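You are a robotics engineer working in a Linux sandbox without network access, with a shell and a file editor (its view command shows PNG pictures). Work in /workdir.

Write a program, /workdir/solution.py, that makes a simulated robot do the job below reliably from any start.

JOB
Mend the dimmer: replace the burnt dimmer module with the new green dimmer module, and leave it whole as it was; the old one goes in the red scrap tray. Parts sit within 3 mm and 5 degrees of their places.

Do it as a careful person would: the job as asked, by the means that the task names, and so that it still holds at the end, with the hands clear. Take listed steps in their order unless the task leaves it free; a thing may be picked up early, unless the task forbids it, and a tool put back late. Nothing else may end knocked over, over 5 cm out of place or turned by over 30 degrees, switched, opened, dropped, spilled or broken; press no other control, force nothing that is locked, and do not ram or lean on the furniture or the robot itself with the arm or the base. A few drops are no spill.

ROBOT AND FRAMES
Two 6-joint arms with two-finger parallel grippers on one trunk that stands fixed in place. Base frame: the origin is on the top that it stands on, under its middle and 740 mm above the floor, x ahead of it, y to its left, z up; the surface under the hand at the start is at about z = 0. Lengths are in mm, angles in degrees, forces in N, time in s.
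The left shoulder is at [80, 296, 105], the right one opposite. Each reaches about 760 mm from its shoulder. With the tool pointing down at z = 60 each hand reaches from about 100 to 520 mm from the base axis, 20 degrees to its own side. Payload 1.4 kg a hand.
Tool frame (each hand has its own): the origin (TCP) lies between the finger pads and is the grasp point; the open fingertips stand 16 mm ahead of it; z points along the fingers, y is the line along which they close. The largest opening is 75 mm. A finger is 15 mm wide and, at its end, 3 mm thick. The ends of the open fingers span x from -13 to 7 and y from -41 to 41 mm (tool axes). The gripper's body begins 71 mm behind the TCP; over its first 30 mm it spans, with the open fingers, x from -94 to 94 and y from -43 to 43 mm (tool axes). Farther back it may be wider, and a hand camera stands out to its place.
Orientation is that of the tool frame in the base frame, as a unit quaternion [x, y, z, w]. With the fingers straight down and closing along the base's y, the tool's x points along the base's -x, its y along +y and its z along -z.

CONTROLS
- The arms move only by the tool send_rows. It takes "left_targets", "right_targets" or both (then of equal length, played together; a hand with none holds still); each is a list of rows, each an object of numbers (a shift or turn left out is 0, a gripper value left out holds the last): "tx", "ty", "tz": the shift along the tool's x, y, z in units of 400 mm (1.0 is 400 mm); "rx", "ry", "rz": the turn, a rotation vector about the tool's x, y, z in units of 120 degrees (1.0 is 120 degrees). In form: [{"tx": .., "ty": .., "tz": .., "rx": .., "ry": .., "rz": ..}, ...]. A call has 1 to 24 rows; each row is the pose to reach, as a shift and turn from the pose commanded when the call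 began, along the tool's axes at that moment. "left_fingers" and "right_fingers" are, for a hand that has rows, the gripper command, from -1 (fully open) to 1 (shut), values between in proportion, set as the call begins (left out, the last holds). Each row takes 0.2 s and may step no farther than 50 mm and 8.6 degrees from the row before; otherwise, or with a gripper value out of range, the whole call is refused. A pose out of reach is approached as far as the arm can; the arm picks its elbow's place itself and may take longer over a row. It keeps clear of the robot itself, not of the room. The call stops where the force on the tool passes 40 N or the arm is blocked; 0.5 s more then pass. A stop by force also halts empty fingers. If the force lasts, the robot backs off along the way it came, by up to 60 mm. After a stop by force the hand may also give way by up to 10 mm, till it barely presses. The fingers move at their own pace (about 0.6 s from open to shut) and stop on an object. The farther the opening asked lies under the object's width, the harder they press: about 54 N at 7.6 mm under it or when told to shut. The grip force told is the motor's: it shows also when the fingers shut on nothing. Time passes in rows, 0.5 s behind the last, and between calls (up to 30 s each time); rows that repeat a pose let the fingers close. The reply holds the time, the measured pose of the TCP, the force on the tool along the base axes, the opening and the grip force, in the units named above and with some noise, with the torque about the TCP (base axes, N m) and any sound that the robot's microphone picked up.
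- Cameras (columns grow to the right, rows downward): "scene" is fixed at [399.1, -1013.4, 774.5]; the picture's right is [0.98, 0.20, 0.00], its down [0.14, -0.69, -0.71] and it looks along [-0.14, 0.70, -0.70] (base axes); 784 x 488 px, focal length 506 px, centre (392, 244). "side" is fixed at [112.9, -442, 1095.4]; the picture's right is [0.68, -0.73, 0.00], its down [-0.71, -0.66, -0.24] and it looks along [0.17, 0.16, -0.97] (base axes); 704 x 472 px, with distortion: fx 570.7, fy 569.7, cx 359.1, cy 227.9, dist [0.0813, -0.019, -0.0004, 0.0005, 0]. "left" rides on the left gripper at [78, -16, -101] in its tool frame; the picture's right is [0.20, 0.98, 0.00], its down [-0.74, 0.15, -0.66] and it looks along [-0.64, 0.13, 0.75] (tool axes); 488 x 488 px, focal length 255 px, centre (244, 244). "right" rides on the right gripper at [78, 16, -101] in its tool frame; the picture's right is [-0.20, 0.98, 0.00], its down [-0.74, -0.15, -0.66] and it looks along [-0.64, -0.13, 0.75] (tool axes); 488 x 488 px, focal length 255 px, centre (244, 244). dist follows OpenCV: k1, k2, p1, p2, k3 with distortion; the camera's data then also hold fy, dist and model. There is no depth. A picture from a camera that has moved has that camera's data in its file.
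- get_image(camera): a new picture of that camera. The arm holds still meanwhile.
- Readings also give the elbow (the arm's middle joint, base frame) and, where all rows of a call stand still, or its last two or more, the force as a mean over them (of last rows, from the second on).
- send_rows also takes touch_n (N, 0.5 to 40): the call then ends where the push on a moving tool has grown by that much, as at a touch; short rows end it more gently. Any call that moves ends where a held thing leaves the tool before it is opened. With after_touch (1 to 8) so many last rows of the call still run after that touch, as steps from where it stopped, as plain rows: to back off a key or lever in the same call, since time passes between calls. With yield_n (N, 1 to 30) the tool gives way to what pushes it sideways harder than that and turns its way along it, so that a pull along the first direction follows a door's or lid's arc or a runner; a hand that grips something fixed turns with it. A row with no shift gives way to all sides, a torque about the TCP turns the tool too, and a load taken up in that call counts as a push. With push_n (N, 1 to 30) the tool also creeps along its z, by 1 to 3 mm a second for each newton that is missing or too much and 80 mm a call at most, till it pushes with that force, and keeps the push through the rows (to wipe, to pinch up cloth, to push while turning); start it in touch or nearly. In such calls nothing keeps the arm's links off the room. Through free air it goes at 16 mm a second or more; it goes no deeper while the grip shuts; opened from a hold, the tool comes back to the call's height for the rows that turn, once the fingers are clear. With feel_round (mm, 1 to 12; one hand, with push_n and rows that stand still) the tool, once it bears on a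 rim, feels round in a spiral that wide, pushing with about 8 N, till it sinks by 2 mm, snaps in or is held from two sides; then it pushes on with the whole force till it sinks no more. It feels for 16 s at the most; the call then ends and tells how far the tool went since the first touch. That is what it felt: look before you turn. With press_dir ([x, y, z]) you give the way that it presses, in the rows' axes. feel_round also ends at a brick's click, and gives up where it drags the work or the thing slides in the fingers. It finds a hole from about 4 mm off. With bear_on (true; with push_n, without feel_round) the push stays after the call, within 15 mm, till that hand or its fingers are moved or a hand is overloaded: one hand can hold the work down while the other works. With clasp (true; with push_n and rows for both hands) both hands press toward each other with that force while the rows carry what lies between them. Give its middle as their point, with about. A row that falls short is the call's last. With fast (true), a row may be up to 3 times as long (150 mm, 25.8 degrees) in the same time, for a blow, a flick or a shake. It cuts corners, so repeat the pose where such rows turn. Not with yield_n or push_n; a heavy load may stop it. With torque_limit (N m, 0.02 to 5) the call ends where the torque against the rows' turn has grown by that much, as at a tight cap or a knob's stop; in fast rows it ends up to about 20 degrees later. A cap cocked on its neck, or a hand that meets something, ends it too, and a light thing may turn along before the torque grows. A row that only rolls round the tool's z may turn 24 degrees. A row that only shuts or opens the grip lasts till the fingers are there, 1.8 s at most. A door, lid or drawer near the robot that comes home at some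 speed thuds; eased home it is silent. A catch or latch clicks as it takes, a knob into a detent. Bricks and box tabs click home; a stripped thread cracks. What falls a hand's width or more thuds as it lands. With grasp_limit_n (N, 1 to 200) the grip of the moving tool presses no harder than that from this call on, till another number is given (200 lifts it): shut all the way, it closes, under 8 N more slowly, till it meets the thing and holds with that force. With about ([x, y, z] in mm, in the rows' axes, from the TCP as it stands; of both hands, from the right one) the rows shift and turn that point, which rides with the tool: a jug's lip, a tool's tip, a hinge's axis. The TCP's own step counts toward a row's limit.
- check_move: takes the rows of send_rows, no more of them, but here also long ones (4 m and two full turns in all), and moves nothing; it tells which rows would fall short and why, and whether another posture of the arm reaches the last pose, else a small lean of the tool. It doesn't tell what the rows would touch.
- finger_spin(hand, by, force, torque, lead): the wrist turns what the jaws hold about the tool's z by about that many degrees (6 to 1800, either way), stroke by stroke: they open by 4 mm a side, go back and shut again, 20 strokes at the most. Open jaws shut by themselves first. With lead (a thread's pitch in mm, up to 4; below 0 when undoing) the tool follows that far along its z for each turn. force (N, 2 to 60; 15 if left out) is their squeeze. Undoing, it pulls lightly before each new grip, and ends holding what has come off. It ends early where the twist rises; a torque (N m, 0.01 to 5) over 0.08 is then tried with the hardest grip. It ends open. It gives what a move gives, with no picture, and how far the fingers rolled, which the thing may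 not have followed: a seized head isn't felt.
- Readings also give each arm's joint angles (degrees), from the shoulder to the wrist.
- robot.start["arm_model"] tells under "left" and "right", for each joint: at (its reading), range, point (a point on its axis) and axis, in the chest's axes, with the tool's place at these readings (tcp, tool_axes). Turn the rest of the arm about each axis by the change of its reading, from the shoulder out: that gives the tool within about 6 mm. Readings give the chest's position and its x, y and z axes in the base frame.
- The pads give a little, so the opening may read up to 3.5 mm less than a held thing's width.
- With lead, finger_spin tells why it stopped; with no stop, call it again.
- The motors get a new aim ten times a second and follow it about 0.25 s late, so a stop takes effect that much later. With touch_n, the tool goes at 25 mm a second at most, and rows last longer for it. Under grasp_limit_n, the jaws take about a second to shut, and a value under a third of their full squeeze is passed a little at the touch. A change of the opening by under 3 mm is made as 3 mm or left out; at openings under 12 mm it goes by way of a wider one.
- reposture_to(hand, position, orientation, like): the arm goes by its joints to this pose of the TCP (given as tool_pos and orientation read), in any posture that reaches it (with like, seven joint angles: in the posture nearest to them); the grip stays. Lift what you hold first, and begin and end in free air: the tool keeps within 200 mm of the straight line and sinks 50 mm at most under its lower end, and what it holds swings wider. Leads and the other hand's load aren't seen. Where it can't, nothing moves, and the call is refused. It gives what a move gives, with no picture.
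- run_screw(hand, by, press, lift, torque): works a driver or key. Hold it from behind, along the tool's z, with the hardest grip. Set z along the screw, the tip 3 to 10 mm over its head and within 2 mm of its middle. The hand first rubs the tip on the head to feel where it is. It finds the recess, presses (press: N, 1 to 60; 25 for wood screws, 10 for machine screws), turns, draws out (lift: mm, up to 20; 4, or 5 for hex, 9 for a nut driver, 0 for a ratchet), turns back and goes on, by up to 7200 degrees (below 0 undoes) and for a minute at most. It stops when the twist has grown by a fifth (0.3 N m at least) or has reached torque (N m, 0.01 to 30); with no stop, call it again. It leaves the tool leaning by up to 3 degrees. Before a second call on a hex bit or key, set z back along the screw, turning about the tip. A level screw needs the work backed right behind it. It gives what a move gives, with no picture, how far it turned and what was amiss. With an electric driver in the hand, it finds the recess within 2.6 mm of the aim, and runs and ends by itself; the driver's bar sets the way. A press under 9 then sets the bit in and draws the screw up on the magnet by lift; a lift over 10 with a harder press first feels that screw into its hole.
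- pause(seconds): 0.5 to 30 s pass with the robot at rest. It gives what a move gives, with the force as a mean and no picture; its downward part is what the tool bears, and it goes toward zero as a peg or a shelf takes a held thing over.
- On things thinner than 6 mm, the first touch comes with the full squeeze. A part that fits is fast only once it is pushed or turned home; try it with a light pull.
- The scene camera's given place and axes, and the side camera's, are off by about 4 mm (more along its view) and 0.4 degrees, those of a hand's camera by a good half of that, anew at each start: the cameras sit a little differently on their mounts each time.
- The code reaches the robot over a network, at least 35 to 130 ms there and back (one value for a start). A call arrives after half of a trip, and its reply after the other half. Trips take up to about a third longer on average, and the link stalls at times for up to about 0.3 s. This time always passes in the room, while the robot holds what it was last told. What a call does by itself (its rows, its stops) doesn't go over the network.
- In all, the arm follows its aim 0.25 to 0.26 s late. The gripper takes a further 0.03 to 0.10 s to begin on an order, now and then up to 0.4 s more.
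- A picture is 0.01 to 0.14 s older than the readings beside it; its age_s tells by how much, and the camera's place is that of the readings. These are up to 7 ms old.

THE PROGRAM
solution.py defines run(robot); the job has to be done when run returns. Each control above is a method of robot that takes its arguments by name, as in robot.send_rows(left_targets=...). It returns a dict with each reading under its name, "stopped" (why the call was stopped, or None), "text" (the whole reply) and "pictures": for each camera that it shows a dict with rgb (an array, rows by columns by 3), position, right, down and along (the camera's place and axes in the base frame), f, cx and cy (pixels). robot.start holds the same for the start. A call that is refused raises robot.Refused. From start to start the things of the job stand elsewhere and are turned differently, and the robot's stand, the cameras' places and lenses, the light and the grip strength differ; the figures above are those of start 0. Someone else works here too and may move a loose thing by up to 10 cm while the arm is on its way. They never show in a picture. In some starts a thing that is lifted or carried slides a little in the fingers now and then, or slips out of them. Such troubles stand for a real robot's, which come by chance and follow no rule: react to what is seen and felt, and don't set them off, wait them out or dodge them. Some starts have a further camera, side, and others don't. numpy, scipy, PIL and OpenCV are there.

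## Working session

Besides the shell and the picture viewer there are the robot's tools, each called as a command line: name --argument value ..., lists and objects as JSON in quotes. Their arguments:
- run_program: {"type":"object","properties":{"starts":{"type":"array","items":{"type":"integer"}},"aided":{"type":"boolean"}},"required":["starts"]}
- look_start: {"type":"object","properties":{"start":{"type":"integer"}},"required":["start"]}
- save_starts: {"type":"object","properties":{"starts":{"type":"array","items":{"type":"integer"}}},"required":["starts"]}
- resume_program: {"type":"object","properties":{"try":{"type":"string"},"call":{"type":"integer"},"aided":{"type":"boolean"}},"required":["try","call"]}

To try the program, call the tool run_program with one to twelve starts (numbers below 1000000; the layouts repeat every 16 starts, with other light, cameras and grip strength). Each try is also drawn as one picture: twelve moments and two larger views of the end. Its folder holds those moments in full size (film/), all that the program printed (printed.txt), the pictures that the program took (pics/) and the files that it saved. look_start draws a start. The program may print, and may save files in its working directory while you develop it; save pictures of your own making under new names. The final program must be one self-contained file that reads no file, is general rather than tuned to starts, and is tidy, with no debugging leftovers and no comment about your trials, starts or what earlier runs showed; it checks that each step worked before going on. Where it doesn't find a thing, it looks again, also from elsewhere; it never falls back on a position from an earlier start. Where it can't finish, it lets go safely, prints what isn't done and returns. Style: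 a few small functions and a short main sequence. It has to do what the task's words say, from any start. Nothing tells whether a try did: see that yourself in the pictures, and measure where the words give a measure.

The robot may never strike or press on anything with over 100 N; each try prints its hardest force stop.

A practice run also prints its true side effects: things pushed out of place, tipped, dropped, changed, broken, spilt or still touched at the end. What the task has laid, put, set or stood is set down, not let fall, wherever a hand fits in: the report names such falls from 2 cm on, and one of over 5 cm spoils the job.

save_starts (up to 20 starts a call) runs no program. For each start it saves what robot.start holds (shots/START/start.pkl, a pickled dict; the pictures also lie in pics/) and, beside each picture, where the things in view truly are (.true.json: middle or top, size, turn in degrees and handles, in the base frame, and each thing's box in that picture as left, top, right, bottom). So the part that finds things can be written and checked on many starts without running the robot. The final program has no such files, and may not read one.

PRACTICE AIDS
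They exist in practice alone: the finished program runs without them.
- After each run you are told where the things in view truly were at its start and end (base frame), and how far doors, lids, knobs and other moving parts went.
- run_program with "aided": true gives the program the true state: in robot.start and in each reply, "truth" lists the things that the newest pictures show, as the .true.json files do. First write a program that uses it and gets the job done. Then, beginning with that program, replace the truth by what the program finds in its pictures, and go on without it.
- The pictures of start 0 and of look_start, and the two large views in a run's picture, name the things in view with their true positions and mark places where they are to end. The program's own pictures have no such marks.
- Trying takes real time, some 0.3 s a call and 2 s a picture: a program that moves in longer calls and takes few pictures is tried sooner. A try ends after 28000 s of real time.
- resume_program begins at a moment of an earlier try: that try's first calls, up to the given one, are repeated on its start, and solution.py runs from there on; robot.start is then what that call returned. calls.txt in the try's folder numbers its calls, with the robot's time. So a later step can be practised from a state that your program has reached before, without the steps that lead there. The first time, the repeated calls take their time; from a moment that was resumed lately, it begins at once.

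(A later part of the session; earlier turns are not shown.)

```bash
cd /workdir/src; cat g_bench.py h_job.py
```

```text
# ---------------------------------------------------------------- the bench: what lies where, and keeping clear of it

POSTS = np.array([(25 - .35 * z, 0, z, 24) for z in range(90, 600, 25)] + [(15, 0, z, 40) for z in (15, 55)]
                 + [(-145, 40 * s, 665, 65) for s in BOTH] + [(60, 300 * s, z, 48) for s in BOTH for z in (60, 105)]
                 + [(60, y * s, 30, 36) for s in BOTH for y in (220, 300, 380)])
CELL, CORNER = 10, np.array([-300, -900])
CELLS = np.dstack([*np.mgrid[:120, :180] * CELL + CORNER[:, None, None], np.zeros((120, 180))])
HOVER = shift(z=60)
SLIDES = [shift(x, 0, z) @ turn('y', swung) for swung, x, z in sorted(
    product((0, -9, 9), range(-8, 9, 4), range(-4, 17, 4)), key=norm)]
VIEWS = ((0, 0), (0, 65), (0, -65), (90, 0), (-80, 0))


class Thing:
    """grip is the height of the tool's origin in a grasp; seat and fitted tell how a part sits on the dimmer."""

    def __init__(self, name, shape, grip=0, seat=0, fitted=None):
        self.name, self.shape, self.grip, self.seat, self.fitted = name, shape, grip, seat, fitted
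        self.pose = None


def tucked(swing, lift):
    return np.array([swing, lift, 95, 70, 0, 0.])


def gap(one, other):
    (a, ra), (b, rb) = one, other
    square = (a ** 2).sum(-1)[..., :, None] + (b ** 2).sum(-1)[..., None, :] - 2 * a @ np.swapaxes(b, -1, -2)
    return (np.sqrt(square.clip(0)) - ra[:, None] - rb).min((-1, -2))


def outside(thing, points):
    """How far the points lie outside the thing's hull."""
    return (apply(inv(thing.pose), points) @ thing.shape.hull[:, :3].T - thing.shape.hull[:, 3]).max(-1)


def cell(grid, points):
    at = ((points[..., :2] - CORNER) / CELL + .5).clip(0, np.array(grid.shape) - 1).astype(int)
    return grid[at[..., 0], at[..., 1]]


class Bench:
    def __init__(self, robot):
        self.robot, self.arms = robot, [Arm(robot, 'left'), Arm(robot, 'right')]
        self.arms[0].other, self.arms[1].other = self.arms[::-1]
        self.leaflet = Thing('leaflet', LEAFLET)
        self.things, self.holder, self.rng = [], None, np.random.default_rng(0)
        self.bare = np.zeros(CELLS.shape[:2], bool)
        self.heights = self.wall = None
        self.free_air = np.vstack([arm.balls(arm.q, arm.width)[0] for arm in self.arms])

    def note(self, picture, arm=None):
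        """Leave the robot out of a picture and note where it shows bare bench."""
        picture.hide_balls(POSTS[:, :3], POSTS[:, 3])
        for each in self.arms:
            if each is not arm:
                picture.hide_balls(*each.balls(each.q, each.width))
        near = norm(CELLS - picture.pose[:3, 3], axis=-1) < (330 if arm else 2000)
        self.bare |= near & (picture.classes(np.eye(4), CELLS) == BENCH)
        return picture

    def chart(self):
        """Reckon with clutter wherever no bare bench was seen, and with a wall behind the leaflet where the bench ends."""
        known = np.any([self.bare] + [outside(thing, CELLS) < 50 for thing in self.things], 0)
        self.heights = 60 * cv2.dilate(np.uint8(~known), np.ones((5, 5), 'u1'))
        ways = (self.leaflet.pose @ turn('z', np.arange(-20, 21, 2)))[:, :3, 1]
        bench = CELLS[cv2.erode(np.uint8(self.bare), np.ones((5, 5), 'u1'), borderValue=0) > 0]
        least = (np.r_[self.free_air, apply(self.leaflet.pose, LEAFLET.corners)] @ ways.T).max(0)
        depths = np.sort(np.r_[[least], np.maximum(bench @ ways.T, least)], 0)
        ends = np.where(np.diff(depths, axis=0, append=np.inf) > 25, depths, np.inf)
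        self.wall = ways, ends.min(0) + 20

    def look(self, arm):
        """A hand picture, with the load left out."""
        picture = self.note(arm.look(), arm)
        self.chart()
        if arm.load:
            self.follow(arm, picture)
            shape = arm.load.shape
            picture.hide(arm.pose @ arm.held, np.r_[shape.rim, shape.marks][:, :3] * (1.04, 1.04, 1))
        return picture

    def follow(self, arm, picture):
        """Find anew how the load lies in the fingers, between which it may have slid."""
        shape, best = arm.load.shape, (0, arm.held)
        if arm.width < 2 * shape.size[1] - 6:
            raise Trouble(f'the {arm.load.name} has left the fingers')
        for count, slide in enumerate(SLIDES):
            found, share = fit(picture, shape, arm.pose @ slide @ arm.held, (6, 4, 3, 2, 2))
            if share > best[0] and abs((inv(arm.pose) @ found)[1, 3]) < 2.5:
                best = share, inv(arm.pose) @ found
            if best[0] > (.88 if count < 8 else .65):
                break
        log('  held', arm.load.name, best[0], best[1][:3, 3], untwist(inv(arm.held) @ best[1]), **(dict(picture=(picture, shape, arm.pose @ best[1])) if best[0] < .65 else {}))
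        if best[0] > .6:
            arm.held = best[1]
        elif shape is not OLD:
            raise Trouble(f'the {arm.load.name} is not clearly seen in the fingers')

    def survey(self, wanted):
        """Find these things roughly, from the first pictures and from more with the arms drawn back."""
        fixed = [name for name in ('scene', 'side') if name in self.robot.start['pictures']]
        pictures = [self.note(Picture(self.robot.start['pictures'][name])) for name in fixed]
        pictures += [self.note(arm.picture, arm) for arm in self.arms]
        leaflet = self.leaflet
        leaflet.pose, _ = search(pictures, LEAFLET, (350, 0), (420, 750))
        self.things = [leaflet]
        self.chart()
        for arm in self.arms:
            self.rest(arm)
        pictures += [self.note(Picture(self.robot.get_image(camera=name)['pictures'][name])) for name in fixed]
        self.things, doubtful = [], []
        for thing in [leaflet] + wanted:
            thing.pose, score = search(pictures, thing.shape, (350, 0), (420, 750))
            log('survey', thing.name, score, untwist(thing.pose))
            self.things.append(thing)
            doubtful += [thing] * bool(score < .3 and thing is not leaflet)
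            for picture in pictures:
                picture.hide(thing.pose, LEAFLET.rim[::9, :3] if thing is leaflet else thing.shape.corners)
        self.chart()
        for thing in doubtful:
            self.sweep(thing)

    def clearance(self, arm, q, beside=(), opening=75):
        """The least gap round the arm at each q; the fingers may come close to the things beside them."""
        centres, radii = balls = arm.balls(q, opening)
        other = arm.other
        gaps = [gap(balls, (POSTS[:, :3], POSTS[:, 3])) - 20]
        if other is self.holder or not beside:
            gaps.append(gap(balls, other.balls(other.q, other.width)) - (0 if other is self.holder else 15))
        apart = [outside(thing, centres) - radii - 20 * (thing.shape is LEAFLET) for thing in self.things if thing not in beside]
        floor = centres[..., 2] - radii - (0 if beside else cell(self.heights, centres))
        if beside:
            floor = floor[..., np.r_[8:26, -10:0]] + 10
        wall = (self.wall[1] - centres @ self.wall[0].T).min(-1) - radii
        return np.min(gaps + [each.min(-1) for each in apart + [floor, wall]], 0)

    def room(self, arm, tools, beside):
        """How well the arm can work at these tool poses and above them: up to 40, below 0 if it can't."""
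        q = ik(arm.side, np.array([tools, HOVER @ tools]))
        room = np.minimum(3 * slack(q).min(0) - 6, 40)
        able = room > 0
        if able.any():
            room[able] = np.minimum(room[able], self.clearance(arm, q[:, able], beside).min(0))
        return room

    def travel(self, arm, goal):
        """Go to a tool pose or to joint angles by a short way that keeps clear."""
        start, goal = arm.q, ik(arm.side, goal) if goal.shape == (4, 4) else goal
        routes = np.array([np.linspace(start, goal, 4), [start, tucked(start[0], -35), tucked(goal[0], -35), goal]])
        for spread in (20, 20, 12, 12, 6, 0):
            q = np.linspace(routes[:, :-1], routes[:, 1:], 14, axis=2)
            gaps = self.clearance(arm, q, opening=arm.width)
            need = max(gaps[0, (0, -1), (0, -1)].min(), -30)
            lengths = norm(np.diff(routes, axis=1) * (1, 1, 1, .4, .4, .2), axis=-1)
            heights = (fk(arm.side, q)[..., 2, 3] - 100).clip(0) * bool(arm.load)
            best = (lengths * (1 + ((25 - gaps).clip(0) ** 2 / 25 + heights / 25).mean(-1))).sum(1).argmin()
            route, least = routes[best], gaps[best].min()
            if not spread or least > min(25, need - 2) and (best == 0 or len(routes) > 2):
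                break
            noise = self.rng.normal(size=(60, 4, 6)) * self.rng.uniform(.3, 1.5, (60, 1, 1)) * (.6, 1, 1, .5, .3, .3) * spread
            noise[..., 3] -= (noise[..., 1] + noise[..., 2]) / 2
            routes = np.r_[route[None], (routes[:2].repeat(30, 0) if len(routes) == 2 else route) + noise * np.c_[[0, 1, 1, 0]]]
            routes[:, 1:3] = routes[:, 1:3].clip(*(LIMITS + (2, -2)).T)
        log('  travel', arm.name, 'spread', spread, 'least', least, 'ends', need, 'high', heights[best].max())
        if least < min(0, need - 15):
            raise Trouble(f'no clear way for the {arm.name} arm')
        arm.run(route[1:], 24 if arm.load else 32)

    def back_off(self, arm):
        """Step into the most room while the arm is close to something."""
        ways = turn('z', np.arange(0, 360, 20)[:, None]) @ turn('y', (0, -35, -70))
        for _ in range(4):
            steps = np.r_[[arm.q], ik(arm.side, shift(*30 * ways[..., :3, 0].reshape(-1, 3).T) @ arm.pose)]
            gaps = np.minimum(self.clearance(arm, steps, opening=arm.width), 10 * slack(steps))
            if gaps[0] > min(15, gaps.max() - 3):
                return
            arm.run([steps[gaps.argmax()]], 12)

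    def rest(self, arm):
        q = np.array([tucked(swing * arm.side, lift) for swing in range(-30, 91, 10) for lift in (-20, -45)])
        q = q[(self.clearance(arm, q).clip(max=45) - .2 * abs(q[:, 0] - 60 * arm.side) + .2 * q[:, 1]).argmax()]
        if abs(q - arm.q).max() > 5:
            self.back_off(arm)
            self.travel(arm, q)

    def use(self, arm):
        """Make way for this arm."""
        if arm.other is not self.holder:
            self.rest(arm.other)

    def around(self, thing):
        """The thing, and what it lies on or in."""
        return [each for each in self.things if each is thing or outside(each, level(thing.pose)[None, :3, 3]) < 10]

    def spot(self, picture, thing, span=150):
        """Update the thing's pose from a hand picture, if it shows the thing within span of its last place."""
        reaches = 12, 8, 6, 4, 3, 2, 2
        found, share = fit(picture, thing.shape, thing.pose)
        if share < .88:
            found, share = best_fit(picture, thing.shape, thing.pose, reaches=reaches)
        if share < .88:
            for each in self.things:
                if each not in self.around(thing) + [self.leaflet] and each.shape.colour == thing.shape.colour:
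                    picture.hide(each.pose, each.shape.corners)
            guess, score = search([picture], thing.shape, thing.pose[:3, 3], (span, span), 12)
            swivel = heading(inv(guess) @ thing.pose)
            guess = guess @ turn('z', swivel if thing.shape is KNOB else 180 * round(swivel / 180))
            elsewhere = best_fit(picture, thing.shape, guess, reaches=reaches)
            if elsewhere[1] > share + .1 * (share > .75):
                found, share = elsewhere
        log('  spot', thing.name, share, untwist(found), picture=(picture, thing.shape, found))
        if share > .75 and found[2, 2] > .92 and -20 < found[2, 3] < 55:
            thing.pose = found
            return True

    def locate(self, arm, thing, tool, views=VIEWS):
        """See a thing with the hand camera, from this tool pose over it or else from near by."""
        last = level(thing.pose)
        for x, y in views:
            q = ik(arm.side, level(last @ tool) @ shift(-x, y) @ inv(level(last @ tool)) @ last @ tool)
            if slack(q) > 0 and (x == y == 0 or self.clearance(arm, q) > 5):
                self.travel(arm, q)
                if self.spot(self.look(arm), thing):
                    return self.unmoved(thing, last, 40)
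        raise Lost(thing)

    def unmoved(self, thing, last, limit):
        if norm((thing.pose - last)[:2, 3]) > limit or abs(heading(inv(last) @ thing.pose)) > limit / 2:
            raise Trouble(f'the {thing.name} has moved')

    def offset(self, arm, thing):
        """The pose of the load, or else of the tool, relative to a thing whose slope is known, from a new picture."""
        picture, last = self.look(arm), thing.pose
        found, share = best_fit(picture, thing.shape, last, doubt=(10, 10, 10, .03, .03, 3))
        log('  offset', share, untwist(inv(found) @ arm.pose @ arm.held), arm.force, picture=(picture, thing.shape, found))
        if share > .8:
            thing.pose = found
        elif not self.spot(picture, thing):
            raise Trouble(f'the {thing.name} is not where it was seen')
        self.unmoved(thing, last, 18)
        return inv(thing.pose) @ arm.pose @ arm.held

    def line_up(self, arm, thing, goal, tolerance):
        """Bring the load, or else the tool, to this pose relative to a thing."""
        aim = thing.pose @ goal
        if norm((aim - arm.pose @ arm.held)[:2, 3]) > 12:
            self.travel(arm, shift(z=max(15, (arm.pose @ arm.held - aim)[2, 3])) @ aim @ inv(arm.held))
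        for gain in (1, .6, .5, .4, .4, .4):
            arm.settle(aim @ inv(arm.held))
            miss = untwist(inv(self.offset(arm, thing)) @ goal)
            log('    miss', miss)
            if norm(miss[:2]) < tolerance and abs(miss[2]) < tolerance + 2 and abs(miss[5]) < tolerance + .4:
                return
            aim = aim @ twist(miss * gain)

    def sweep(self, thing):
        """Look for a thing with both hand cameras, all over their reach."""
        views = [(arm, np.array([swing * arm.side, lift, bend, 178 - lift - bend, 0, 0]))
                 for arm in self.arms if arm is not self.holder
                 for swing in range(-60, 121, 30) for lift, bend in ((-10, 118), (25, 76))]
        last = thing.pose
        for arm, q in sorted(views, key=lambda view: norm((fk(view[0].side, view[1]) - last)[:2, 3])):
            if self.clearance(arm, q, [thing]) > 10:
                self.use(arm)
                self.travel(arm, q)
                thing.pose = flat(*arm.pose[:2, 3], heading(last))
                if self.spot(self.look(arm), thing, 220):
                    return
                thing.pose = last
        raise Trouble(f'the {thing.name} is nowhere to be seen')

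    def free_places(self, thing):
        """Poses on bare bench for the thing, and the space that it would have round it."""
        posts = gap((CELLS[..., None, :], np.zeros(1)), (POSTS[:, :3], POSTS[:, 3])) - 20
        others = np.min([posts] + [outside(each, CELLS) for each in self.things if each is not thing], 0)
< truncated lines 279-374 >
...[places[at] @ tool, places[at] @ HOVER @ tool])), 65),
                            holder.balls(q, 0)).min(0) for tool in PULLS]
                merit = np.min([merit, either(np.minimum(room[:, at], gaps)), self.clearance(holder, q, [self.dimmer], 0),
                                gap(holder.balls(aims, 0), (POSTS[:, :3], POSTS[:, 3])) - 35], 0).clip(max=22)
                worth = merit + 6 * (at == 0) - .01 * norm(places[at, :2, 3] - here[:2, 3], axis=1)
                worth += self.whim * (places[at] @ hold)[:, :2, :3].reshape(-1, 6) @ self.rng.normal(size=6) / 5
                best = (worth - .02 * abs(heading(inv(here) @ places[at]))).argmax()
                options += [(worth[best], places[at[best]], holder, hold[best])] * bool(merit[best] > 0)
                log('station', holder.name, len(q), merit[best], worth[best], untwist(places[at[best]])[[0, 1, 5]], at[best] == 0, hold[best][:3, 2])
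        if not options:
            raise Trouble('no place where both hands can work on the dimmer')
        return max(options, key=lambda option: option[0])[1:]

    def hold(self):
        """Press the base down by an ear, after moving the dimmer to where that can be done."""
        if self.holder:
            return
        if self.home is None:
            arm, grasp = self.choose(self.dimmer, level(self.dimmer.pose)[None], [])
            self.use(arm)
            self.locate(arm, self.dimmer, HOVER @ grasp)
            self.home = level(self.dimmer.pose)
        place, arm, hold = self.station()
        if self.carrier(self.dimmer) or norm(untwist(inv(place) @ level(self.dimmer.pose))) > 1:
            self.move(self.dimmer, place)
        self.use(arm)
        self.travel(arm, level(self.dimmer.pose) @ HOVER @ hold)
        arm.grip(0)
        self.locate(arm, self.dimmer, HOVER @ hold)
        self.descend(arm, self.dimmer, shift(z=-2) @ hold)
        for force in (6, 18, 25, 26):
            arm.press(force)
        self.holder, self.ear = arm, inv(self.dimmer.pose) @ arm.pose
        if not self.spot(self.look(arm), self.dimmer, 30) or norm((inv(self.dimmer.pose) @ arm.pose - hold)[:3, 3]) > 7:
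            raise Trouble("the holding hand is not on the base's ear")
        log('hold', untwist(inv(hold) @ inv(self.dimmer.pose) @ arm.pose), arm.force)
        self.ear = inv(self.dimmer.pose) @ arm.pose

    def let_go(self):
        arm = self.holder
        if arm:
            self.holder, arm.skew = None, np.eye(4)
            arm.relax()
            arm.glide(shift(z=25) @ arm.pose)
            self.back_off(arm)

    def descend(self, arm, thing, tool):
        """Come down to this tool pose on a thing, with a last look from just above."""
        if self.holder:
            self.holder.skew = thing.pose @ self.ear @ inv(self.holder.pose)
        self.line_up(arm, thing, shift(z=24) @ tool, 3)
        arm.glide(thing.pose @ shift(z=9) @ tool)
        if (arm.pose - thing.pose @ tool)[2, 3] > 16:
            raise Trouble(f'the fingers do not pass the {thing.name}')
        arm.glide(thing.pose @ tool)

    def take(self, thing, goals, beside):
        """Grasp a thing and lift it, pulling it off if it sits on the dimmer."""
        arm, grasp = self.choose(thing, goals, beside)
        seen, on = self.support(thing)
        self.worker = arm
        self.use(arm)
        arm.grip(min(75, 2 * thing.shape.size[1] + 24))
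        self.locate(arm, seen, HOVER @ on @ grasp)
        self.descend(arm, seen, on @ grasp)
        arm.grip(0)
        log('take', thing.name, arm.name, arm.width, untwist(inv(grasp) @ inv(seen.pose @ on) @ arm.pose))
        if abs(arm.width + 1 - 2 * thing.shape.size[1]) > 4:
            raise Trouble(f'the grasp of the {thing.name} failed')
        start, thing.pose = arm.pose, seen.pose @ on
        if thing in self.parts:
            if thing not in (self.old, self.new):
                self.pull(arm, thing)
            self.stack(self.parts[:-1])
        else:
            self.things.remove(thing)
            self.bare |= outside(thing, CELLS) < 50
        arm.load, arm.held = thing, inv(start) @ thing.pose
        arm.held[1, 3] = 0
        lift = max(35, self.dimmer.shape.size[2] + 15 - on[2, 3]) if seen is not thing else 35
        arm.glide(shift(z=max(lift, arm.pose[2, 3] - start[2, 3])) @ start)
        self.look(arm)
        return arm

    def pull(self, arm, thing):
        start, arm.heard = arm.pose, ''
        for height in range(8, 90, 8):
            try:
                arm.run([ik(arm.side, shift(z=height) @ start)], 4)
            except Trouble:
                if 'pop' not in arm.heard:
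                    raise
            log('  pull', height, (arm.pose - start)[:3, 3], arm.force, self.holder.force, arm.heard)
            if 'pop' in arm.heard:
                return
            if arm.force[2] < -32 or arm.pose[2, 3] > start[2, 3] + 28:
                break
        arm.run([ik(arm.side, start)], 4)
        raise Trouble(f'the {thing.name} did not come off')

    def release(self, arm):
        """Let go of the load and rise; returns it."""
        thing = arm.load
        arm.relax()
        thing.pose = arm.pose @ arm.held
        arm.grip(min(75, arm.width + 18))
        arm.load, arm.held = None, np.eye(4)
        arm.glide(shift(z=20) @ arm.pose, HOVER @ arm.pose, pace=12)
        return thing

    def set_down(self, arm, place, lift=35):
        """Carry the load over this place, lower it until it stands, and let go."""
        tool = place @ inv(arm.held)
        self.travel(arm, shift(z=lift) @ tool)
        arm.glide(shift(z=10) @ tool)
        for _ in range(8):
            height = arm.pose[2, 3]
            arm.run([ik(arm.side, shift(z=-6) @ fk(arm.side, arm.goal))], 3)
            log('  lower', (arm.pose - tool)[:3, 3], arm.force)
            if height - arm.pose[2, 3] < 3 < arm.force[2]:
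                break
        self.things.append(self.release(arm))

    def park(self, arm, goals, beside):
        """Set the load down near by, where an arm can take it on to one of the goals."""
        thing, grasp = arm.load, inv(arm.held)
        thing.pose = level(arm.pose @ arm.held)
        places, space = self.free_places(thing)
        merit = np.minimum(self.room(arm, places @ grasp, [thing]), space - 15)
        places, merit = places[merit > 0], merit[merit > 0]
        arm.load, holder, self.holder = None, self.holder, None
        onward = [np.minimum(self.room(then, places @ tool, [thing]), room) - toll
                  for then, tool, toll in self.grasps(thing, self.arms)
                  for room in [self.room(then, goals @ tool, [thing] + beside).max()] if room > 0]
        arm.load, self.holder = thing, holder
        if not len(places):
            raise Trouble(f'no place for the {thing.name}')
        onward = np.max(onward + [0 * merit - 200], 0)
        merit = merit.clip(max=30) + onward.clip(max=25) + 100 * (onward > -15)
        merit -= .05 * norm(places[:, :2, 3] - thing.pose[:2, 3], axis=1) + .03 * abs(heading(inv(thing.pose) @ places))
        log('park', thing.name, merit.max(), untwist(places[merit.argmax()]))
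        self.set_down(arm, places[merit.argmax()])

    def bring(self, thing, goals, beside):
        """Get a thing into a hand that reaches one of the goals, if need be by way of the bench."""
        for _ in range(3):
            arm = self.carrier(thing) or self.take(thing, goals, beside)
            self.let_go()
            self.use(arm)
            room = self.room(arm, goals @ inv(arm.held), [thing] + beside)
            if room.max() > 0:
                return arm, (room.clip(max=25) - np.linspace(0, 5, len(goals))).argmax()
            self.park(arm, goals, beside)
        raise Trouble(f'no arm can bring the {thing.name} to its place')

    def move(self, thing, place):
        arm, _ = self.bring(thing, place[None], [])
        self.set_down(arm, place)

    def take_off(self, part):
        seat = lambda: (level(self.dimmer.pose) @ shift(z=part.seat))[None]
        if part in self.parts:
            self.hold()
            self.take(part, seat(), [self.dimmer])
        if self.carrier(part):
            self.park(self.carrier(part), seat(), [self.dimmer])

    def scrap(self):
        """Take the burnt module out and set it down in the tray."""
        spots = np.array([flat(x, 0, yaw, FLOOR) for x in (0, -15, 15) for yaw in range(0, 360, 30)])
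        self.let_go()
        arm, best = self.bring(self.old, level(self.tray.pose) @ spots, [self.tray])
        self.locate(arm, self.tray, spots[best] @ inv(arm.held) @ shift(z=-85))
        self.set_down(arm, self.tray.pose @ spots[best], 45)
        picture = self.look(arm)
        on_top = picture.classes(self.old.pose, OLD.rim[:, :3] * (.6, .6, 0) + (0, 0, 18))
        if np.isin(on_top, (RED, BENCH)).mean() > .4 or not self.spot(picture, self.tray, 30) or outside(self.tray, self.old.pose[None, :3, 3] + (0, 0, 10)) > -5:
            raise Trouble('the burnt module is not in the tray')
        self.things.remove(self.old)

    def insert(self, arm, way, tolerance, entered):
        """Line the load up at the first pose of the way, follow the rest, and try again until it has entered."""
        bias = np.zeros(2)
        for _ in range(8):
            self.line_up(arm, self.dimmer, shift(*bias) @ way[0], tolerance)
            arm.glide(*self.dimmer.pose @ shift(*bias) @ way[1:] @ inv(arm.held), pace=3)
            reached = self.offset(arm, self.dimmer)
            if reached[2, 3] < entered:
                return
            bias = (bias - .4 * reached[:2, 3]).clip(-1.5, 1.5)
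            arm.relax()
        raise Trouble(f'the {arm.load.name} does not go in')

    def snap(self, arm):
        arm.heard = ''
        for force in (5, 11, 16, 21, 25, 29, 32):
            arm.press(force)
            log('  press', force, arm.force, arm.heard)
            if 'snap' in arm.heard:
                return
        raise Trouble(f'the {arm.load.name} did not snap home')

    def put_on(self, part):
        """Fit a part to the dimmer and check that it sits in its place."""
        if part not in self.parts:
            seats = shift(z=part.seat) @ turn('z', [0, 180] if part is self.new else [0])
            arm, best = self.bring(part, level(self.dimmer.pose) @ seats, [self.dimmer])
            above = shift(z=self.dimmer.shape.size[2] + 20 - part.seat) @ seats[best]
            self.locate(arm, self.dimmer, above @ inv(arm.held), VIEWS[1:] if part is self.cover else VIEWS)
            self.travel(arm, self.dimmer.pose @ above @ inv(arm.held))
            if part is self.new:
                facing = turn('z', 180 * (arm.held[0, 0] > 0))
                self.insert(arm, seats[best] @ shift(z=-FLOOR) @ facing @ MODULE_WAY @ facing, 1.5, FLOOR + 3)
            elif part is self.cover:
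                self.insert(arm, shift(z=(RIM + 13, RIM + 3)), .7, RIM + 6.5)
                arm.glide(*self.dimmer.pose @ COVER_WAY @ inv(arm.held), pace=3)
                log('corner', untwist(self.offset(arm, self.dimmer)))
                self.snap(arm)
            else:
                self.insert(arm, shift(z=(SHAFT + 2.5, SHAFT - 6)), .6, SHAFT - 3)
                self.snap(arm)
            self.release(arm)
            self.stack(self.parts + [part])
        self.check(part)

    def check(self, part):
        arm = self.worker
        self.use(arm)
        self.locate(arm, self.dimmer, inv(level(self.dimmer.pose)) @ arm.pose)
        seat = self.dimmer.pose @ shift(z=part.seat)
        found, share = best_fit(arm.picture, part.shape, seat)
        log('check', part.name, share, untwist(inv(seat) @ found), picture=(arm.picture, part.shape, found))
        miss = untwist(inv(seat) @ found)
        if share < .6 or miss[2] > 3 or abs(miss).max() > 4.5:
            if part is self.new:
                self.stack(self.parts[:-1])
                self.things.append(part)
            raise Trouble(f'the {part.name} does not sit in its place')

    def put_back(self):
        if self.carrier(self.dimmer) or norm(untwist(inv(self.home) @ level(self.dimmer.pose))) > 25:
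            self.move(self.dimmer, self.home)

    def recover(self):
        """After a mishap: ease off, lift the working hand, and note a load that has been lost."""
        for arm in self.arms:
            if arm is self.holder:
                continue
            if arm.load and arm.width < 2 * arm.load.shape.size[1] - 6:
                thing, arm.load.pose = arm.load, level(arm.pose @ arm.held)
                if self.dimmer in self.around(thing):
                    thing.pose = shift(z=min(self.dimmer.shape.size[2], thing.seat + 10)) @ thing.pose
                self.things.append(thing)
                arm.load, arm.held = None, np.eye(4)
            if arm.pose[2, 3] < 80:
                arm.relax()
                if not arm.load and arm.width > 10:
                    arm.grip(min(75, arm.width + 18))
                arm.glide(shift(z=95 - arm.pose[2, 3]) @ arm.pose)
            if not arm.load:
                arm.grip(75)
        self.let_go()

    def attempt(self, step, *things):
        """Whether the step worked, within a few tries."""
        trouble = None
        for count in range(8):
            self.whim = 15 * max(0, count - 1)
            try:
                if trouble:
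                    self.recover()
                if count in (3, 6):
                    self.empty_hands()
                if isinstance(trouble, Lost):
                    self.sweep(trouble.thing)
                step(*things)
                return True
            except (Trouble, ValueError, self.robot.Refused) as error:
                trouble = error
                print('trouble:', trouble)
                log('TROUBLE', trouble)
        return False

    def empty_hands(self):
        self.let_go()
        for arm in self.arms:
            if arm.load:
                self.park(arm, level(arm.pose @ arm.held)[None], [])

    def finish(self):
        """Set down whatever is held and take both hands away."""
        self.empty_hands()
        for arm in self.arms:
            self.rest(arm)


def run(robot):
    job = Job(robot)
    steps = [('find the things', job.survey, [job.tray, job.dimmer, job.new]),
             ('take the knob off', job.take_off, job.knob),
             ('take the cover off', job.take_off, job.cover),
             ('put the burnt module in the tray', job.scrap),
             ('fit the new module', job.put_on, job.new),
             ('fit the cover', job.put_on, job.cover),
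             ('fit the knob', job.put_on, job.knob),
             ('put the dimmer back', job.put_back)]
    while steps and (log('STEP', steps[0][0]) or job.attempt(*steps[0][1:])):
        steps.pop(0)
    if steps:
        print('not done:', ', '.join(step[0] for step in steps))
        job.attempt(job.recover)
    if not job.attempt(job.finish):
        print('not done: take the hands away')
```

```bash
cd /workdir; cat mk.sh res.sh; sed -n 275,290p src/g_bench.py; sed -n 1,95p src/h_job.py; cat dev/log.py dev/st.py
```

```text
#!/bin/bash
cd /workdir; cat src/a_geom.py src/c_edges.py src/e_parts.py src/f_see.py src/b_arm.py src/g_bench.py src/h_job.py dev/log.py "$@" > solution.py; python -c "exec(open('/workdir/solution.py').read())"
#!/bin/bash
# res.sh RUN CALL [extra.py] : build a solution that resumes from a snapshot
cd /workdir; echo "STATE = '$(cat runs/$1/state$2.txt)'" > /tmp/state.py; shift 2; ./mk.sh /tmp/state.py "$@"
    def free_places(self, thing):
        """Poses on bare bench for the thing, and the space that it would have round it."""
        posts = gap((CELLS[..., None, :], np.zeros(1)), (POSTS[:, :3], POSTS[:, 3])) - 20
        others = np.min([posts] + [outside(each, CELLS) for each in self.things if each is not thing], 0)
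        bare = self.bare | (outside(thing, CELLS) < 40)
        space = np.minimum(cv2.distanceTransform(np.uint8(bare), cv2.DIST_L2, 3) * CELL + 15, others)
        x, y = CELLS[::3, ::3][space[::3, ::3] > 15 + thing.shape.size[1]].T[:2]
        near = (np.hypot(x - 60, abs(y) - 300) < 520) & (x > 50)
        places = flat(x[near, None], y[near, None], np.arange(0, 360, 30)).reshape(-1, 4, 4)
        return places, cell(space, apply(places, thing.shape.corners)).min(-1)


# ---------------------------------------------------------------- the job

GRASPS = [(turn('z', yaw) @ turn('y', -lean) @ DOWN, toll) for lean, toll in ((0, 0), (20, 20), (35, 35), (50, 75)) for yaw in (0, 180)]
HOLDS = np.array([end @ shift(60.5, 0, EAR) @ turn('z', toward) @ turn('y', lean) @ turn('z', spin - toward) @ DOWN @ inv(TIP)
                  for end in (np.eye(4), HALF) for toward in range(-60, 61, 20) for lean in (25, 32, 40)
                  for spin in (-105, -90, -75, 75, 90, 105)])
PULLS = shift(z=[53] * 2 + [29] * 4) @ turn('z', (90, -90, 0, 180, 0, 180)) @ turn('y', [0] * 4 + [-20] * 2) @ DOWN


def tipped(shape, x, y, z, *rise):
    """A part with its lowest corner at (x, y, z) from that corner's place, and the opposite sides raised."""
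    corner = shape.size * (1, 1, 0)
    slope = np.degrees(np.divide(rise, 2 * corner[:2]))
    return shift(*corner + (x, y, z)) @ turn('x', -slope[1]) @ turn('y', slope[0]) @ shift(*-corner)


# Module and cover go in with one corner first; sliding that corner home lines them up with the base.
MODULE_WAY = np.array([tipped(NEW, x, y, RIM + z, rise, rise) for x, y, z, rise in (
    (-3, -3, 4, 6), (-3, -3, -3, 6), (2, 1.5, -3, 6), (5, 3.5, -4, 3), (7, 5, -5, 0), (7, 5, -10, 0))])
COVER_WAY = np.array([tipped(COVER, by, by, RIM + z, 3 * rise, 2 * rise) for by, z, rise in (
    (1.5, 1, 1), (1.5, -5, 1), (-3, -5, 1), (-4, -7, 0))])


class Job(Bench):
    def __init__(self, robot):
        super().__init__(robot)
        self.dimmer, self.tray = Thing('dimmer', WHOLE, EAR + 21), Thing('scrap tray', TRAY)
        self.knob = Thing('knob', KNOB, 19, KNOB_SEAT, WHOLE)
        self.cover = Thing('cover', COVER, 21, EAR, COVERED)
        self.old = Thing('burnt module', OLD, 28, FLOOR, BASE.under(OLD, FLOOR))
        self.new = Thing('new module', NEW, 27, FLOOR, BASE.under(NEW, FLOOR))
        self.stack([self.old, self.cover, self.knob])
        self.home = self.worker = self.ear = None
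        self.whim = 0    # chance in the choice of grasps and places, which grows as a step keeps failing

    def stack(self, parts):
        self.parts, self.dimmer.shape = parts, parts[-1].fitted if parts else BASE

    def carrier(self, thing):
        return next((arm for arm in self.arms if arm.load is thing), None)

    def support(self, thing):
        """What has to be seen in order to grasp a thing, and the thing's pose on that."""
        return (self.dimmer, shift(z=thing.seat)) if thing in self.parts else (thing, np.eye(4))

    def grasps(self, thing, arms):
        """Each way to hold a thing: arm, tool pose on the thing, and a toll for leaning.

        A pull would tip the base, so the knob is taken across it and the cover near the held ear."""
        middle, care = shift(z=thing.grip), .33 if thing in (self.old, self.dimmer) else 1
        if thing is self.knob and thing in self.parts:
            middle = middle @ turn('z', 90)
        if thing is self.cover and thing in self.parts:
            middle = middle @ shift(8 * np.sign(self.ear[0, 3]))
        return [(arm, middle @ grasp, care * toll) for arm in arms for grasp, toll in GRASPS]

    def choose(self, thing, goals, beside):
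        """The best arm and grasp, if possible one that also serves at one of the goals."""
        seen, on = self.support(thing)
        arms = [self.holder.other] if self.holder else self.arms
        options = []
        for arm, grasp, toll in self.grasps(thing, arms):
            here = self.room(arm, (level(seen.pose) @ on @ grasp)[None], self.around(seen))[0]
            there = self.room(arm, goals @ grasp, [thing] + beside).max()
            if here > -22 and slack(ik(arm.side, level(seen.pose) @ on @ grasp)) > 2:
                worth = 3 * min(here, 15) + (min(there, 15) if there > 0 else -25) - toll + 3 * (arm is self.worker)
                options.append((worth + self.whim * self.rng.random(), arm, grasp))
        if not options:
            raise Lost(seen)
        log('choose', thing.name, [(round(o[0]), o[1].name) for o in options])
        return max(options, key=lambda option: option[0])[1:]

    def station(self):
        """A place for the dimmer, an arm and a hold, such that the other arm can pull off knob and cover."""
        here, (free, space) = level(self.dimmer.pose), self.free_places(self.dimmer)
        places, options = np.r_[here[None], free[space > 30]], []
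        either = lambda merits: np.minimum(merits[:2].max(0), merits[2:].max(0))
        for worker, holder in (self.arms, self.arms[::-1]):
            room = np.array([self.room(worker, places @ tool, [self.dimmer]) for tool in PULLS])
            at = np.r_[np.zeros(len(HOLDS), int), self.rng.choice(np.r_[0, np.flatnonzero(either(room) > 0)], 120000)]
            hold = HOLDS[np.arange(len(at)) % len(HOLDS)]
            q = ik(holder.side, places[at] @ hold)
            q, at, hold = (each[slack(q) > 10] for each in (q, at, hold))
            aims, lag = pressing(holder.side, q, 26, TIP)
            merit = np.min([3 * slack(aims) - 5, LAG + 15 - lag, 3 * slack(ik(holder.side, places[at] @ HOVER @ hold))], 0)
            q, at, hold, aims, merit = (each[merit > 0][:3000] for each in (q, at, hold, aims, merit))
            if len(q):
                gaps = [gap(worker.balls(ik(worker.side, np.array([places[at] @ tool, places[at] @ HOVER @ tool])), 65),
                            holder.balls(q, 0)).min(0) for tool in PULLS]
                merit = np.min([merit, either(np.minimum(room[:, at], gaps)), self.clearance(holder, q, [self.dimmer], 0),
                                gap(holder.balls(aims, 0), (POSTS[:, :3], POSTS[:, 3])) - 35], 0).clip(max=22)
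                worth = merit + 6 * (at == 0) - .01 * norm(places[at, :2, 3] - here[:2, 3], axis=1)
                worth += self.whim * (places[at] @ hold)[:, :2, :3].reshape(-1, 6) @ self.rng.normal(size=6) / 5


import pickle as _pk, base64 as _b64, zlib as _zl, io as _io, contextlib as _cl, traceback as _tb
np.set_printoptions(precision=2, suppress=True, linewidth=200)
_N = [0]; _S = dict(calls=0, truth=None, clock=0, fresh=False, job=None, step=0); STATE = None; MAX_TROUBLES = 99
class Enough(Exception): pass
_NAMES = ['leaflet', 'dimmer', 'tray', 'knob', 'cover', 'old', 'new']
def _enc(job, v):
    if isinstance(v, Thing): return ('@thing', next(n for n in _NAMES if getattr(job, n) is v))
    if isinstance(v, Arm): return ('@arm', job.arms.index(v))
    if isinstance(v, list): return [_enc(job, x) for x in v]
    return v
def _dec(job, v):
    if isinstance(v, tuple) and isinstance(v[0], str): return getattr(job, v[1]) if v[0] == '@thing' else job.arms[v[1]]
    if isinstance(v, list): return [_dec(job, x) for x in v]
    return v
def _vars(job, o): return {k: _enc(job, v) for k, v in vars(o).items() if k not in _NAMES + ['robot', 'other', 'picture', 'shape', 'fitted', 'arms', 'pictures']}
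def snapshot(job):
    s = dict(job=_vars(job, job), arms=[_vars(job, a) for a in job.arms], things={n: _vars(job, getattr(job, n)) for n in _NAMES}, step=_S['step'] - ('TROUBLE' in [getattr(f.frame.f_locals.get('a'), '__getitem__', lambda i: 0)(0) for f in __import__('inspect').stack()[1:2]]), calls=_S['calls'])
    open(f"state{_S['calls']}.txt", 'w').write(_b64.b64encode(_zl.compress(_pk.dumps(s))).decode())
def restore(job, s):
    for o, d in [(job, s['job'])] + list(zip(job.arms, s['arms'])) + [(getattr(job, n), s['things'][n]) for n in _NAMES]:
        for k, v in d.items(): setattr(o, k, _dec(job, v))
    job.stack(job.parts)
def log(*a, picture=None):
    tag = ''
    if picture:
        p, shape, W = picture; tag = f'[p{_N[0]}]'
        _pk.dump(dict(data=p.data, pose=p.pose, clear=np.packbits(p.clear), W=W, rim=shape.rim, marks=shape.marks, solids=shape.solids, size=shape.size, colour=shape.colour), open(f'p{_N[0]}.pkl', 'wb')); _N[0] += 1
    if a[0] == 'TROUBLE':
        if not isinstance(a[1], Trouble): _tb.print_exc(file=__import__('sys').stdout)
        snapshot(_S['job']); _S['troubles'] = _S.get('troubles', 0) + 1
        print('    at call', _S['calls']); tru()
        if _S['troubles'] >= MAX_TROUBLES: raise Enough
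        return
    if a[0] == 'STEP':
        tag += f" call {_S['calls']} t {_S['clock']}"
        if _S['job']: snapshot(_S['job'])
        _S['step'] += 1
    print(*[round(float(x), 2) if isinstance(x, float) else x for x in a], tag)
    if picture: tru()
def tru():
    if _S['truth']:
        print('      true:', ' | '.join(f"{t['name'].replace('dimmer ', '')} {np.round(t['centre']).astype(int)} y{t['yaw']:.0f} t{t.get('tilt', 0)}" for t in _S['truth'] if 'dimmer' in t['name'] and 'centre' in t))
class Spy:
    def __init__(s, robot): s.r, s.start, s.Refused = robot, robot.start, robot.Refused
    def __getattr__(s, name):
        def call(**k):
            _S['calls'] += 1
            rep = getattr(s.r, name)(**k); _S['clock'] = rep.get('clock', _S['clock'])
            t = rep.get('truth')
            if t: _S['truth'] = t['things'] if isinstance(t, dict) else t
            extra = [l for l in rep['text'].split('\n') if l.startswith('heard') or 'out of reach' in l]
            if name != 'check_move' and (extra or rep['stopped']): print('      !!', _S['calls'], name, extra, rep['stopped'])
            return rep
        return call
def with_pictures(robot):
    if not all(n in (robot.start.get('pictures') or {}) for n in ('left', 'right')):
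        robot.start = dict(robot.start, pictures={n: robot.get_image(camera=n)['pictures'][n] for n in ('left', 'right')})
_init, _attempt, main = Job.__init__, Job.attempt, run
def _job(job, robot):
    if STATE:
        s = _pk.loads(_zl.decompress(_b64.b64decode(STATE))); _S['calls'] = s['calls']; _S['skip'] = s['step']
        with_pictures(robot); anchor, Arm.anchor = Arm.anchor, lambda self: None
        _init(job, robot); Arm.anchor = anchor; restore(job, s)
    else: _init(job, robot)
    _S['job'] = job
Job.__init__ = _job
Job.attempt = lambda job, *a: True if _S['step'] <= _S.get('skip', -1) else _attempt(job, *a)
def run(robot):
    buf = _io.StringIO()
    try:
        with _cl.redirect_stdout(buf): main(Spy(robot))
    except Enough: print('stopped early')
    finally:
        text = buf.getvalue(); open('log.txt', 'w').write(text)
        lines = text.split('\n'); step = ''
        for i, l in enumerate(lines):
            if l.startswith('STEP'): step = l[5:].split('  ')[0]
            if l.startswith(('trouble', 'not done')): print(f'L{i + 1}', step, '|', l[:130])
        print('calls', _S['calls'], 'clock', _S['clock'])
exec(open('/workdir/dev/lib.py').read())
exec(open("/workdir/dev/log.py").read().split("_init, _attempt, main")[0])
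def state(run,call):
    s=_pk.loads(_zl.decompress(_b64.b64decode(open(glob.glob(f'/workdir/runs/{run}*/state{call}.txt')[0]).read())))
    class R:
        class Refused(Exception): pass
        start=pickle.load(open('/workdir/shots/0/start.pkl','rb'))
        def reposture_to(s,**k): return s.start
    j=Job(R()); restore(j,s); return j
```

```bash
cd /workdir; cat dev/arms2.py; cat dev/arms.py; ls runs/040_start6 runs/044_start6 runs/046_start107 runs/047_start107 | head -80; ls runs | tail -30
```

```text
import sys; sys.path.insert(0,'dev')
from arms import *
np.set_printoptions(precision=0,suppress=True,linewidth=200)
Hs=[];Fs=[]
for side,qs,w,oq,ow,t in d:
    m=re.search(r'short: row ([\d, ]+) \(row (\d+): ([^;]*); short by ([\d.]+) mm',t)
    bad=[int(x)-1 for x in m[1].split(',')] if m else []
    k=bad[0] if bad else 24
    Fs+=[(side,q,w,oq,ow) for q in qs[max(5,k-6):k]]
    if m and 'other' in m[3] and k>5: Hs.append((side,qs[k],w,oq,ow))
q0=np.array([-72.34,0.95,106.86,72.59,-0.33,45.82]); oq=np.array([49.82,28.82,100.13,41.88,40.33,-8.82]); T0=fk(1,q0)
L=[l for l in open('runs/046_start107/log.txt') if l.strip().startswith('[(')]
H2=[];F2=[]
for i,l in enumerate(L):
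    for dy,(s,g) in zip((-40,-30,-20,-10,0,10,20),eval(l)):
        e=(1,ik(1,shift((-20,0,20)[i%3],dy,(20,0,-20,-40,-55)[i//3])@T0),55,oq,0)
        (F2 if s=='-' else H2).append(e)
def frames(side,q):
    (sh,el,wr,ce),tool=links(side,q); M=np.diag([1,side,1,1.])
    return dict(tool=tool@M,wrist=pose((turn('z',q[0])@turn('y',q[1:4].sum()))[:3,:3],ce),fore=pose((turn('z',q[0])@turn('y',q[1:3].sum()-BEND))[:3,:3],wr),
                sway=pose((turn('z',q[0])@turn('y',q[1:4].sum())@turn('x',-q[4]))[:3,:3],ce))
def cand(S,name,P):
    out=[]
    for s in S:
        g=[]
        for a,b in (((s[0],s[1]),(-s[0],s[3],s[4])),((-s[0],s[3]),(s[0],s[1],s[2]))):
            c,r=B(*b); X=apply(frames(*a)[name],P); g.append((np.sqrt((X**2).sum(1)[:,None]+(c**2).sum(1)-2*X@c.T)-r).min(1))
        out.append(np.minimum(*g))
    return np.array(out)
if __name__=='__main__':
    H=Hs+H2; g=np.array([D(s).min() for s in H]); O=[s for s,x in zip(H,g) if x>9]; F=Fs[::5]+F2; gf=np.array([D(s).min() for s in F])
    print(len(O),sum(any(s is t for t in H2) for s in O),len(F))
    for name,lo,hi in (('tool',(-130,-130,-220),(130,130,20)),('wrist',(-140,-100,-140),(120,100,100)),('fore',(-120,-100,-200),(120,100,100)),('sway',(-140,-100,-100),(140,100,140))):
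        P=np.stack(np.meshgrid(*[np.arange(a,b+1,12.) for a,b in zip(lo,hi)]),-1).reshape(-1,3)
        co,cf=cand(O,name,P),cand(F,name,P)
        for r in (0,15,30):
            sc=(co-r<5).sum(0)-1.*(cf-r<-10).sum(0)
            for i in np.argsort(-sc)[:2]: print(name,P[i],r,'explained',(co[:,i]-r<5).sum(),'violated',(cf[:,i]-r<-10).sum())
import pickle,re,numpy as np,collections
exec(open('/workdir/solution.py').read())
d=pickle.load(open('runs/044_start6/body.pkl','rb'))
free=[];hit=[];why=collections.Counter()
for side,qs,w,oq,ow,t in d:
    m=re.search(r'\(row (\d+): ([^;]*); short by ([\d.]+) mm',t)
    k=int(m[1])-1 if m else 24
    if m: why[re.sub(r'\d','N',m[2])]+=1
    free+=[(side,q,w,oq,ow) for q in qs[max(5,k-4):k]]
    if m and 'other' in m[2] and k>5: hit.append((side,qs[k],w,oq,ow))
def B(side,q,w):
    class A: load=None; skew=np.eye(4)
    A.side=side
    return Arm.balls(A,q,w)
def D(s):
    a,b=B(s[0],s[1],s[2]),B(-s[0],s[3],s[4]); return norm(a[0][:,None]-b[0],axis=-1)-a[1][:,None]-b[1]
if __name__=='__main__':
    print(why,len(d),len(free),len(hit))
    Dh=np.array([D(s) for s in hit]); Df=np.array([D(s) for s in free])
    g=Dh.min((1,2)); gf=Df.min((1,2))
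    print('hit',np.percentile(g,[0,10,25,50,75,90,95,99,100]).round(),'free',np.percentile(gf,[0,1,10,25,50]).round())
    c=collections.defaultdict(list)
    for x in Dh: c[tuple(sorted(map(int,np.unravel_index(x.argmin(),x.shape))))].append(x.min())
    for k,v in sorted(c.items(),key=lambda kv:-max(kv[1]))[:25]: print(k,len(v),np.round([np.median(v),max(v)]))
runs/040_start6:
body.pkl
calls.txt
film
film.png
log.txt
pics
printed.txt
solution.py

runs/044_start6:
body.pkl
calls.txt
film
film.png
log.txt
pics
printed.txt
solution.py

runs/046_start107:
calls.txt
film
film.png
log.txt
pics
printed.txt
solution.py

runs/047_start107:
calls.txt
film
film.png
log.txt
pics
printed.txt
solution.py
wrist.png
039_start2
039_start3
039_start4
039_start6
039_start7
040_start6
041_start10
041_start11
041_start13
041_start14
041_start15
041_start18
041_start22
041_start8
043_start100
043_start101
043_start102
043_start103
043_start104
043_start105
043_start106
043_start107
043_start108
043_start109
043_start110
043_start111
044_start6
045_start107
046_start107
047_start107
```

```bash
cd /workdir; ./mk.sh; timeout 500 python dev/arms2.py; python dev/arms.py; cat dev/dry.py
```

```text
29 15 1342
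tool [ 38. 110.  20.] 0 explained 15 violated 0
tool [ 50. 122.  20.] 0 explained 15 violated 1
tool [110. 122.  20.] 15 explained 9 violated 5
tool [ -70.   86. -172.] 15 explained 6 violated 5
tool [ -34.   14. -172.] 30 explained 0 violated 0
tool [ -34.   14. -220.] 30 explained 0 violated 0
wrist [ 112.   80. -140.] 0 explained 14 violated 2
wrist [ 112.   68. -140.] 0 explained 11 violated 0
wrist [ 112.   56. -140.] 15 explained 15 violated 2
wrist [ 112.   68. -140.] 15 explained 15 violated 6
wrist [ 112.   32. -140.] 30 explained 12 violated 2
wrist [ 112.   44. -140.] 30 explained 15 violated 9
fore [ -24.   92. -140.] 0 explained 10 violated 2
fore [ -12.   80. -152.] 0 explained 11 violated 3
fore [ -48.   92. -152.] 15 explained 12 violated 0
fore [ -36.   92. -152.] 15 explained 14 violated 2
fore [ -72.   92. -152.] 30 explained 15 violated 0
fore [ -84.   92. -152.] 30 explained 15 violated 0
sway [-104.   32.   -4.] 0 explained 4 violated 2
sway [-92.  44. -16.] 0 explained 3 violated 1
sway [-68.  32. -16.] 15 explained 1 violated 0
sway [ 16. -28. -40.] 15 explained 0 violated 0
sway [ 4. -4.  8.] 30 explained 0 violated 0
sway [ -8.   8. -28.] 30 explained 0 violated 0
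Counter({'the arm would meet the other arm': 469, 'joint N at its end (N is at the shoulder)': 103, 'joint N, N at its end (N is at the shoulder)': 11}) 1120 4265 469
hit [-26. -21. -16. -11.  -5.   1.   5.  24.  41.] free [-25. -22. -18. -11.  -2.]
(19, 35) 21 [-5. 41.]
(22, 35) 16 [-9. 35.]
(13, 18) 2 [ 6. 28.]
(12, 18) 8 [-11.  24.]
(13, 20) 1 [23. 23.]
(35, 35) 68 [-14.  21.]
(18, 19) 2 [ 2. 16.]
(18, 35) 22 [-9. 16.]
(18, 18) 7 [-15.  16.]
(18, 20) 2 [-4. 15.]
(21, 35) 10 [-10.  13.]
(13, 19) 4 [-2.  8.]
(23, 35) 109 [-8.  7.]
(19, 19) 2 [-5.  7.]
(13, 15) 4 [-18.   4.]
(34, 35) 2 [-1.  2.]
(12, 14) 6 [-8.  1.]
(22, 34) 1 [1. 1.]
(25, 35) 3 [-1.  1.]
(14, 18) 6 [-12.   1.]
(6, 12) 1 [1. 1.]
(31, 34) 8 [-13.   0.]
(24, 35) 4 [-4.  0.]
(21, 23) 21 [-16.  -0.]
(19, 23) 2 [-3. -1.]
"""Kinematic dry run of the planning, with true places."""
exec(open('/workdir/dev/lib.py').read())
import sys
V='-v' in sys.argv
def log(*a,picture=None):
    if a[0]=='  travel': J.high=max(getattr(J,'high',0),a[-1])
    if V or a[0] in ('station','park','choose'): print('   ',*[round(x,2) if isinstance(x,float) else x for x in a])
class Fake:
    class Refused(Exception): pass
    def __init__(s,n):
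        s.start=pickle.load(open(f'/workdir/shots/{n}/start.pkl','rb')); s.rows=0
    def reposture_to(s,**k): return s.start
def send(self,rows,**o):
    self.robot.rows+=len(rows)+3
    T=fk(self.side,self.goal)
    if self.load and (T@self.held)[2,3]<0: T=shift(z=-(T@self.held)[2,3])@T
    self.pose=self.aim=T; self.q=ik(self.side,T)
    if not o:
        q=np.array(rows); g=gap(self.balls(q,self.width),self.other.balls(self.other.q,self.other.width)).min()
        h=gap(self.balls(q,self.width),(POSTS[:,:3],POSTS[:,3])).min()
        l=(outside(J.things[0],self.balls(q,self.width)[0])-self.balls(q,self.width)[1]).min()
        J.least=np.minimum(J.least,[g,h,l])
        if min(g,h,l)<0:
            import traceback; print('   HIT',self.name,np.round([g,h,l]),[f.name for f in traceback.extract_stack()][3:-1],T[:3,3])
Arm.send=send
def grip(self,opening):
    self.width=opening
    if opening==0 and J.want is not None: self.width=2*J.want.shape.size[1]-1
Arm.grip=grip
Arm.press=lambda self,f:None
class Pic:
    def classes(s,T,p): return np.full(len(p),DARK)
class Dry(Job):
    want=None; least=np.full(3,999.)
    def survey(self,wanted):
        t=truth(self.n)
        for c in ('scene','side')[:1 if '-noside' in sys.argv else 2]: self.note(Picture(self.robot.start['pictures'][c]))
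        for a in self.arms: self.note(a.picture,a)
        leaf=self.leaflet; leaf.pose=t['leaflet']; self.things=[leaf]; self.chart()
        for a in self.arms: g0=self.clearance(a,a.q); self.rest(a)
        self.tray.pose,self.dimmer.pose,self.new.pose=t['scrap tray'],t['dimmer base'],t['green dimmer module']
        self.things+=wanted
        for k in S:
            if k%16==self.n%16 and k!=self.n and '-noside' not in sys.argv:
                q=[a.q for a in self.arms]; d=pickle.load(open(f'/workdir/shots/{k}/start.pkl','rb'))
                for a in self.arms: a.read(d)
                self.note(Picture(d['pictures']['scene']))
                for a,qq in zip(self.arms,q): a.q=qq; a.pose=fk(a.side,qq)
                break
        self.chart()
    def look(self,arm): return Pic()
    def spot(self,p,t,span=0): return True
    def take(self,thing,*a):
        self.want=thing; r=super().take(thing,*a); self.want=None; return r
    def pull(self,arm,thing): arm.glide(shift(z=10)@arm.pose)
    def offset(self,arm,t): return inv(t.pose)@arm.pose@arm.held
    def snap(self,arm): pass
    def check(self,part): pass
    def insert(self,arm,way,*a):
        arm.settle(self.dimmer.pose@way[0]@inv(arm.held)); arm.glide(*(self.dimmer.pose@T@inv(arm.held) for T in way[1:]),pace=3)
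def mk(robot):
    global J
    J=Dry(robot); J.n=n; return J
Job0=Job
for n in [int(a) for a in sys.argv[1:] if a.isdigit()] or range(16):
    print('== layout',n); t0=time.time(); r=Fake(n); Job=mk; run(r); Job=Job0
    print('   rows',r.rows,'sim s',r.rows*.2,'cpu',round(time.time()-t0,1),'least arm/post/leaflet',J.least,'high',round(J.high))
```

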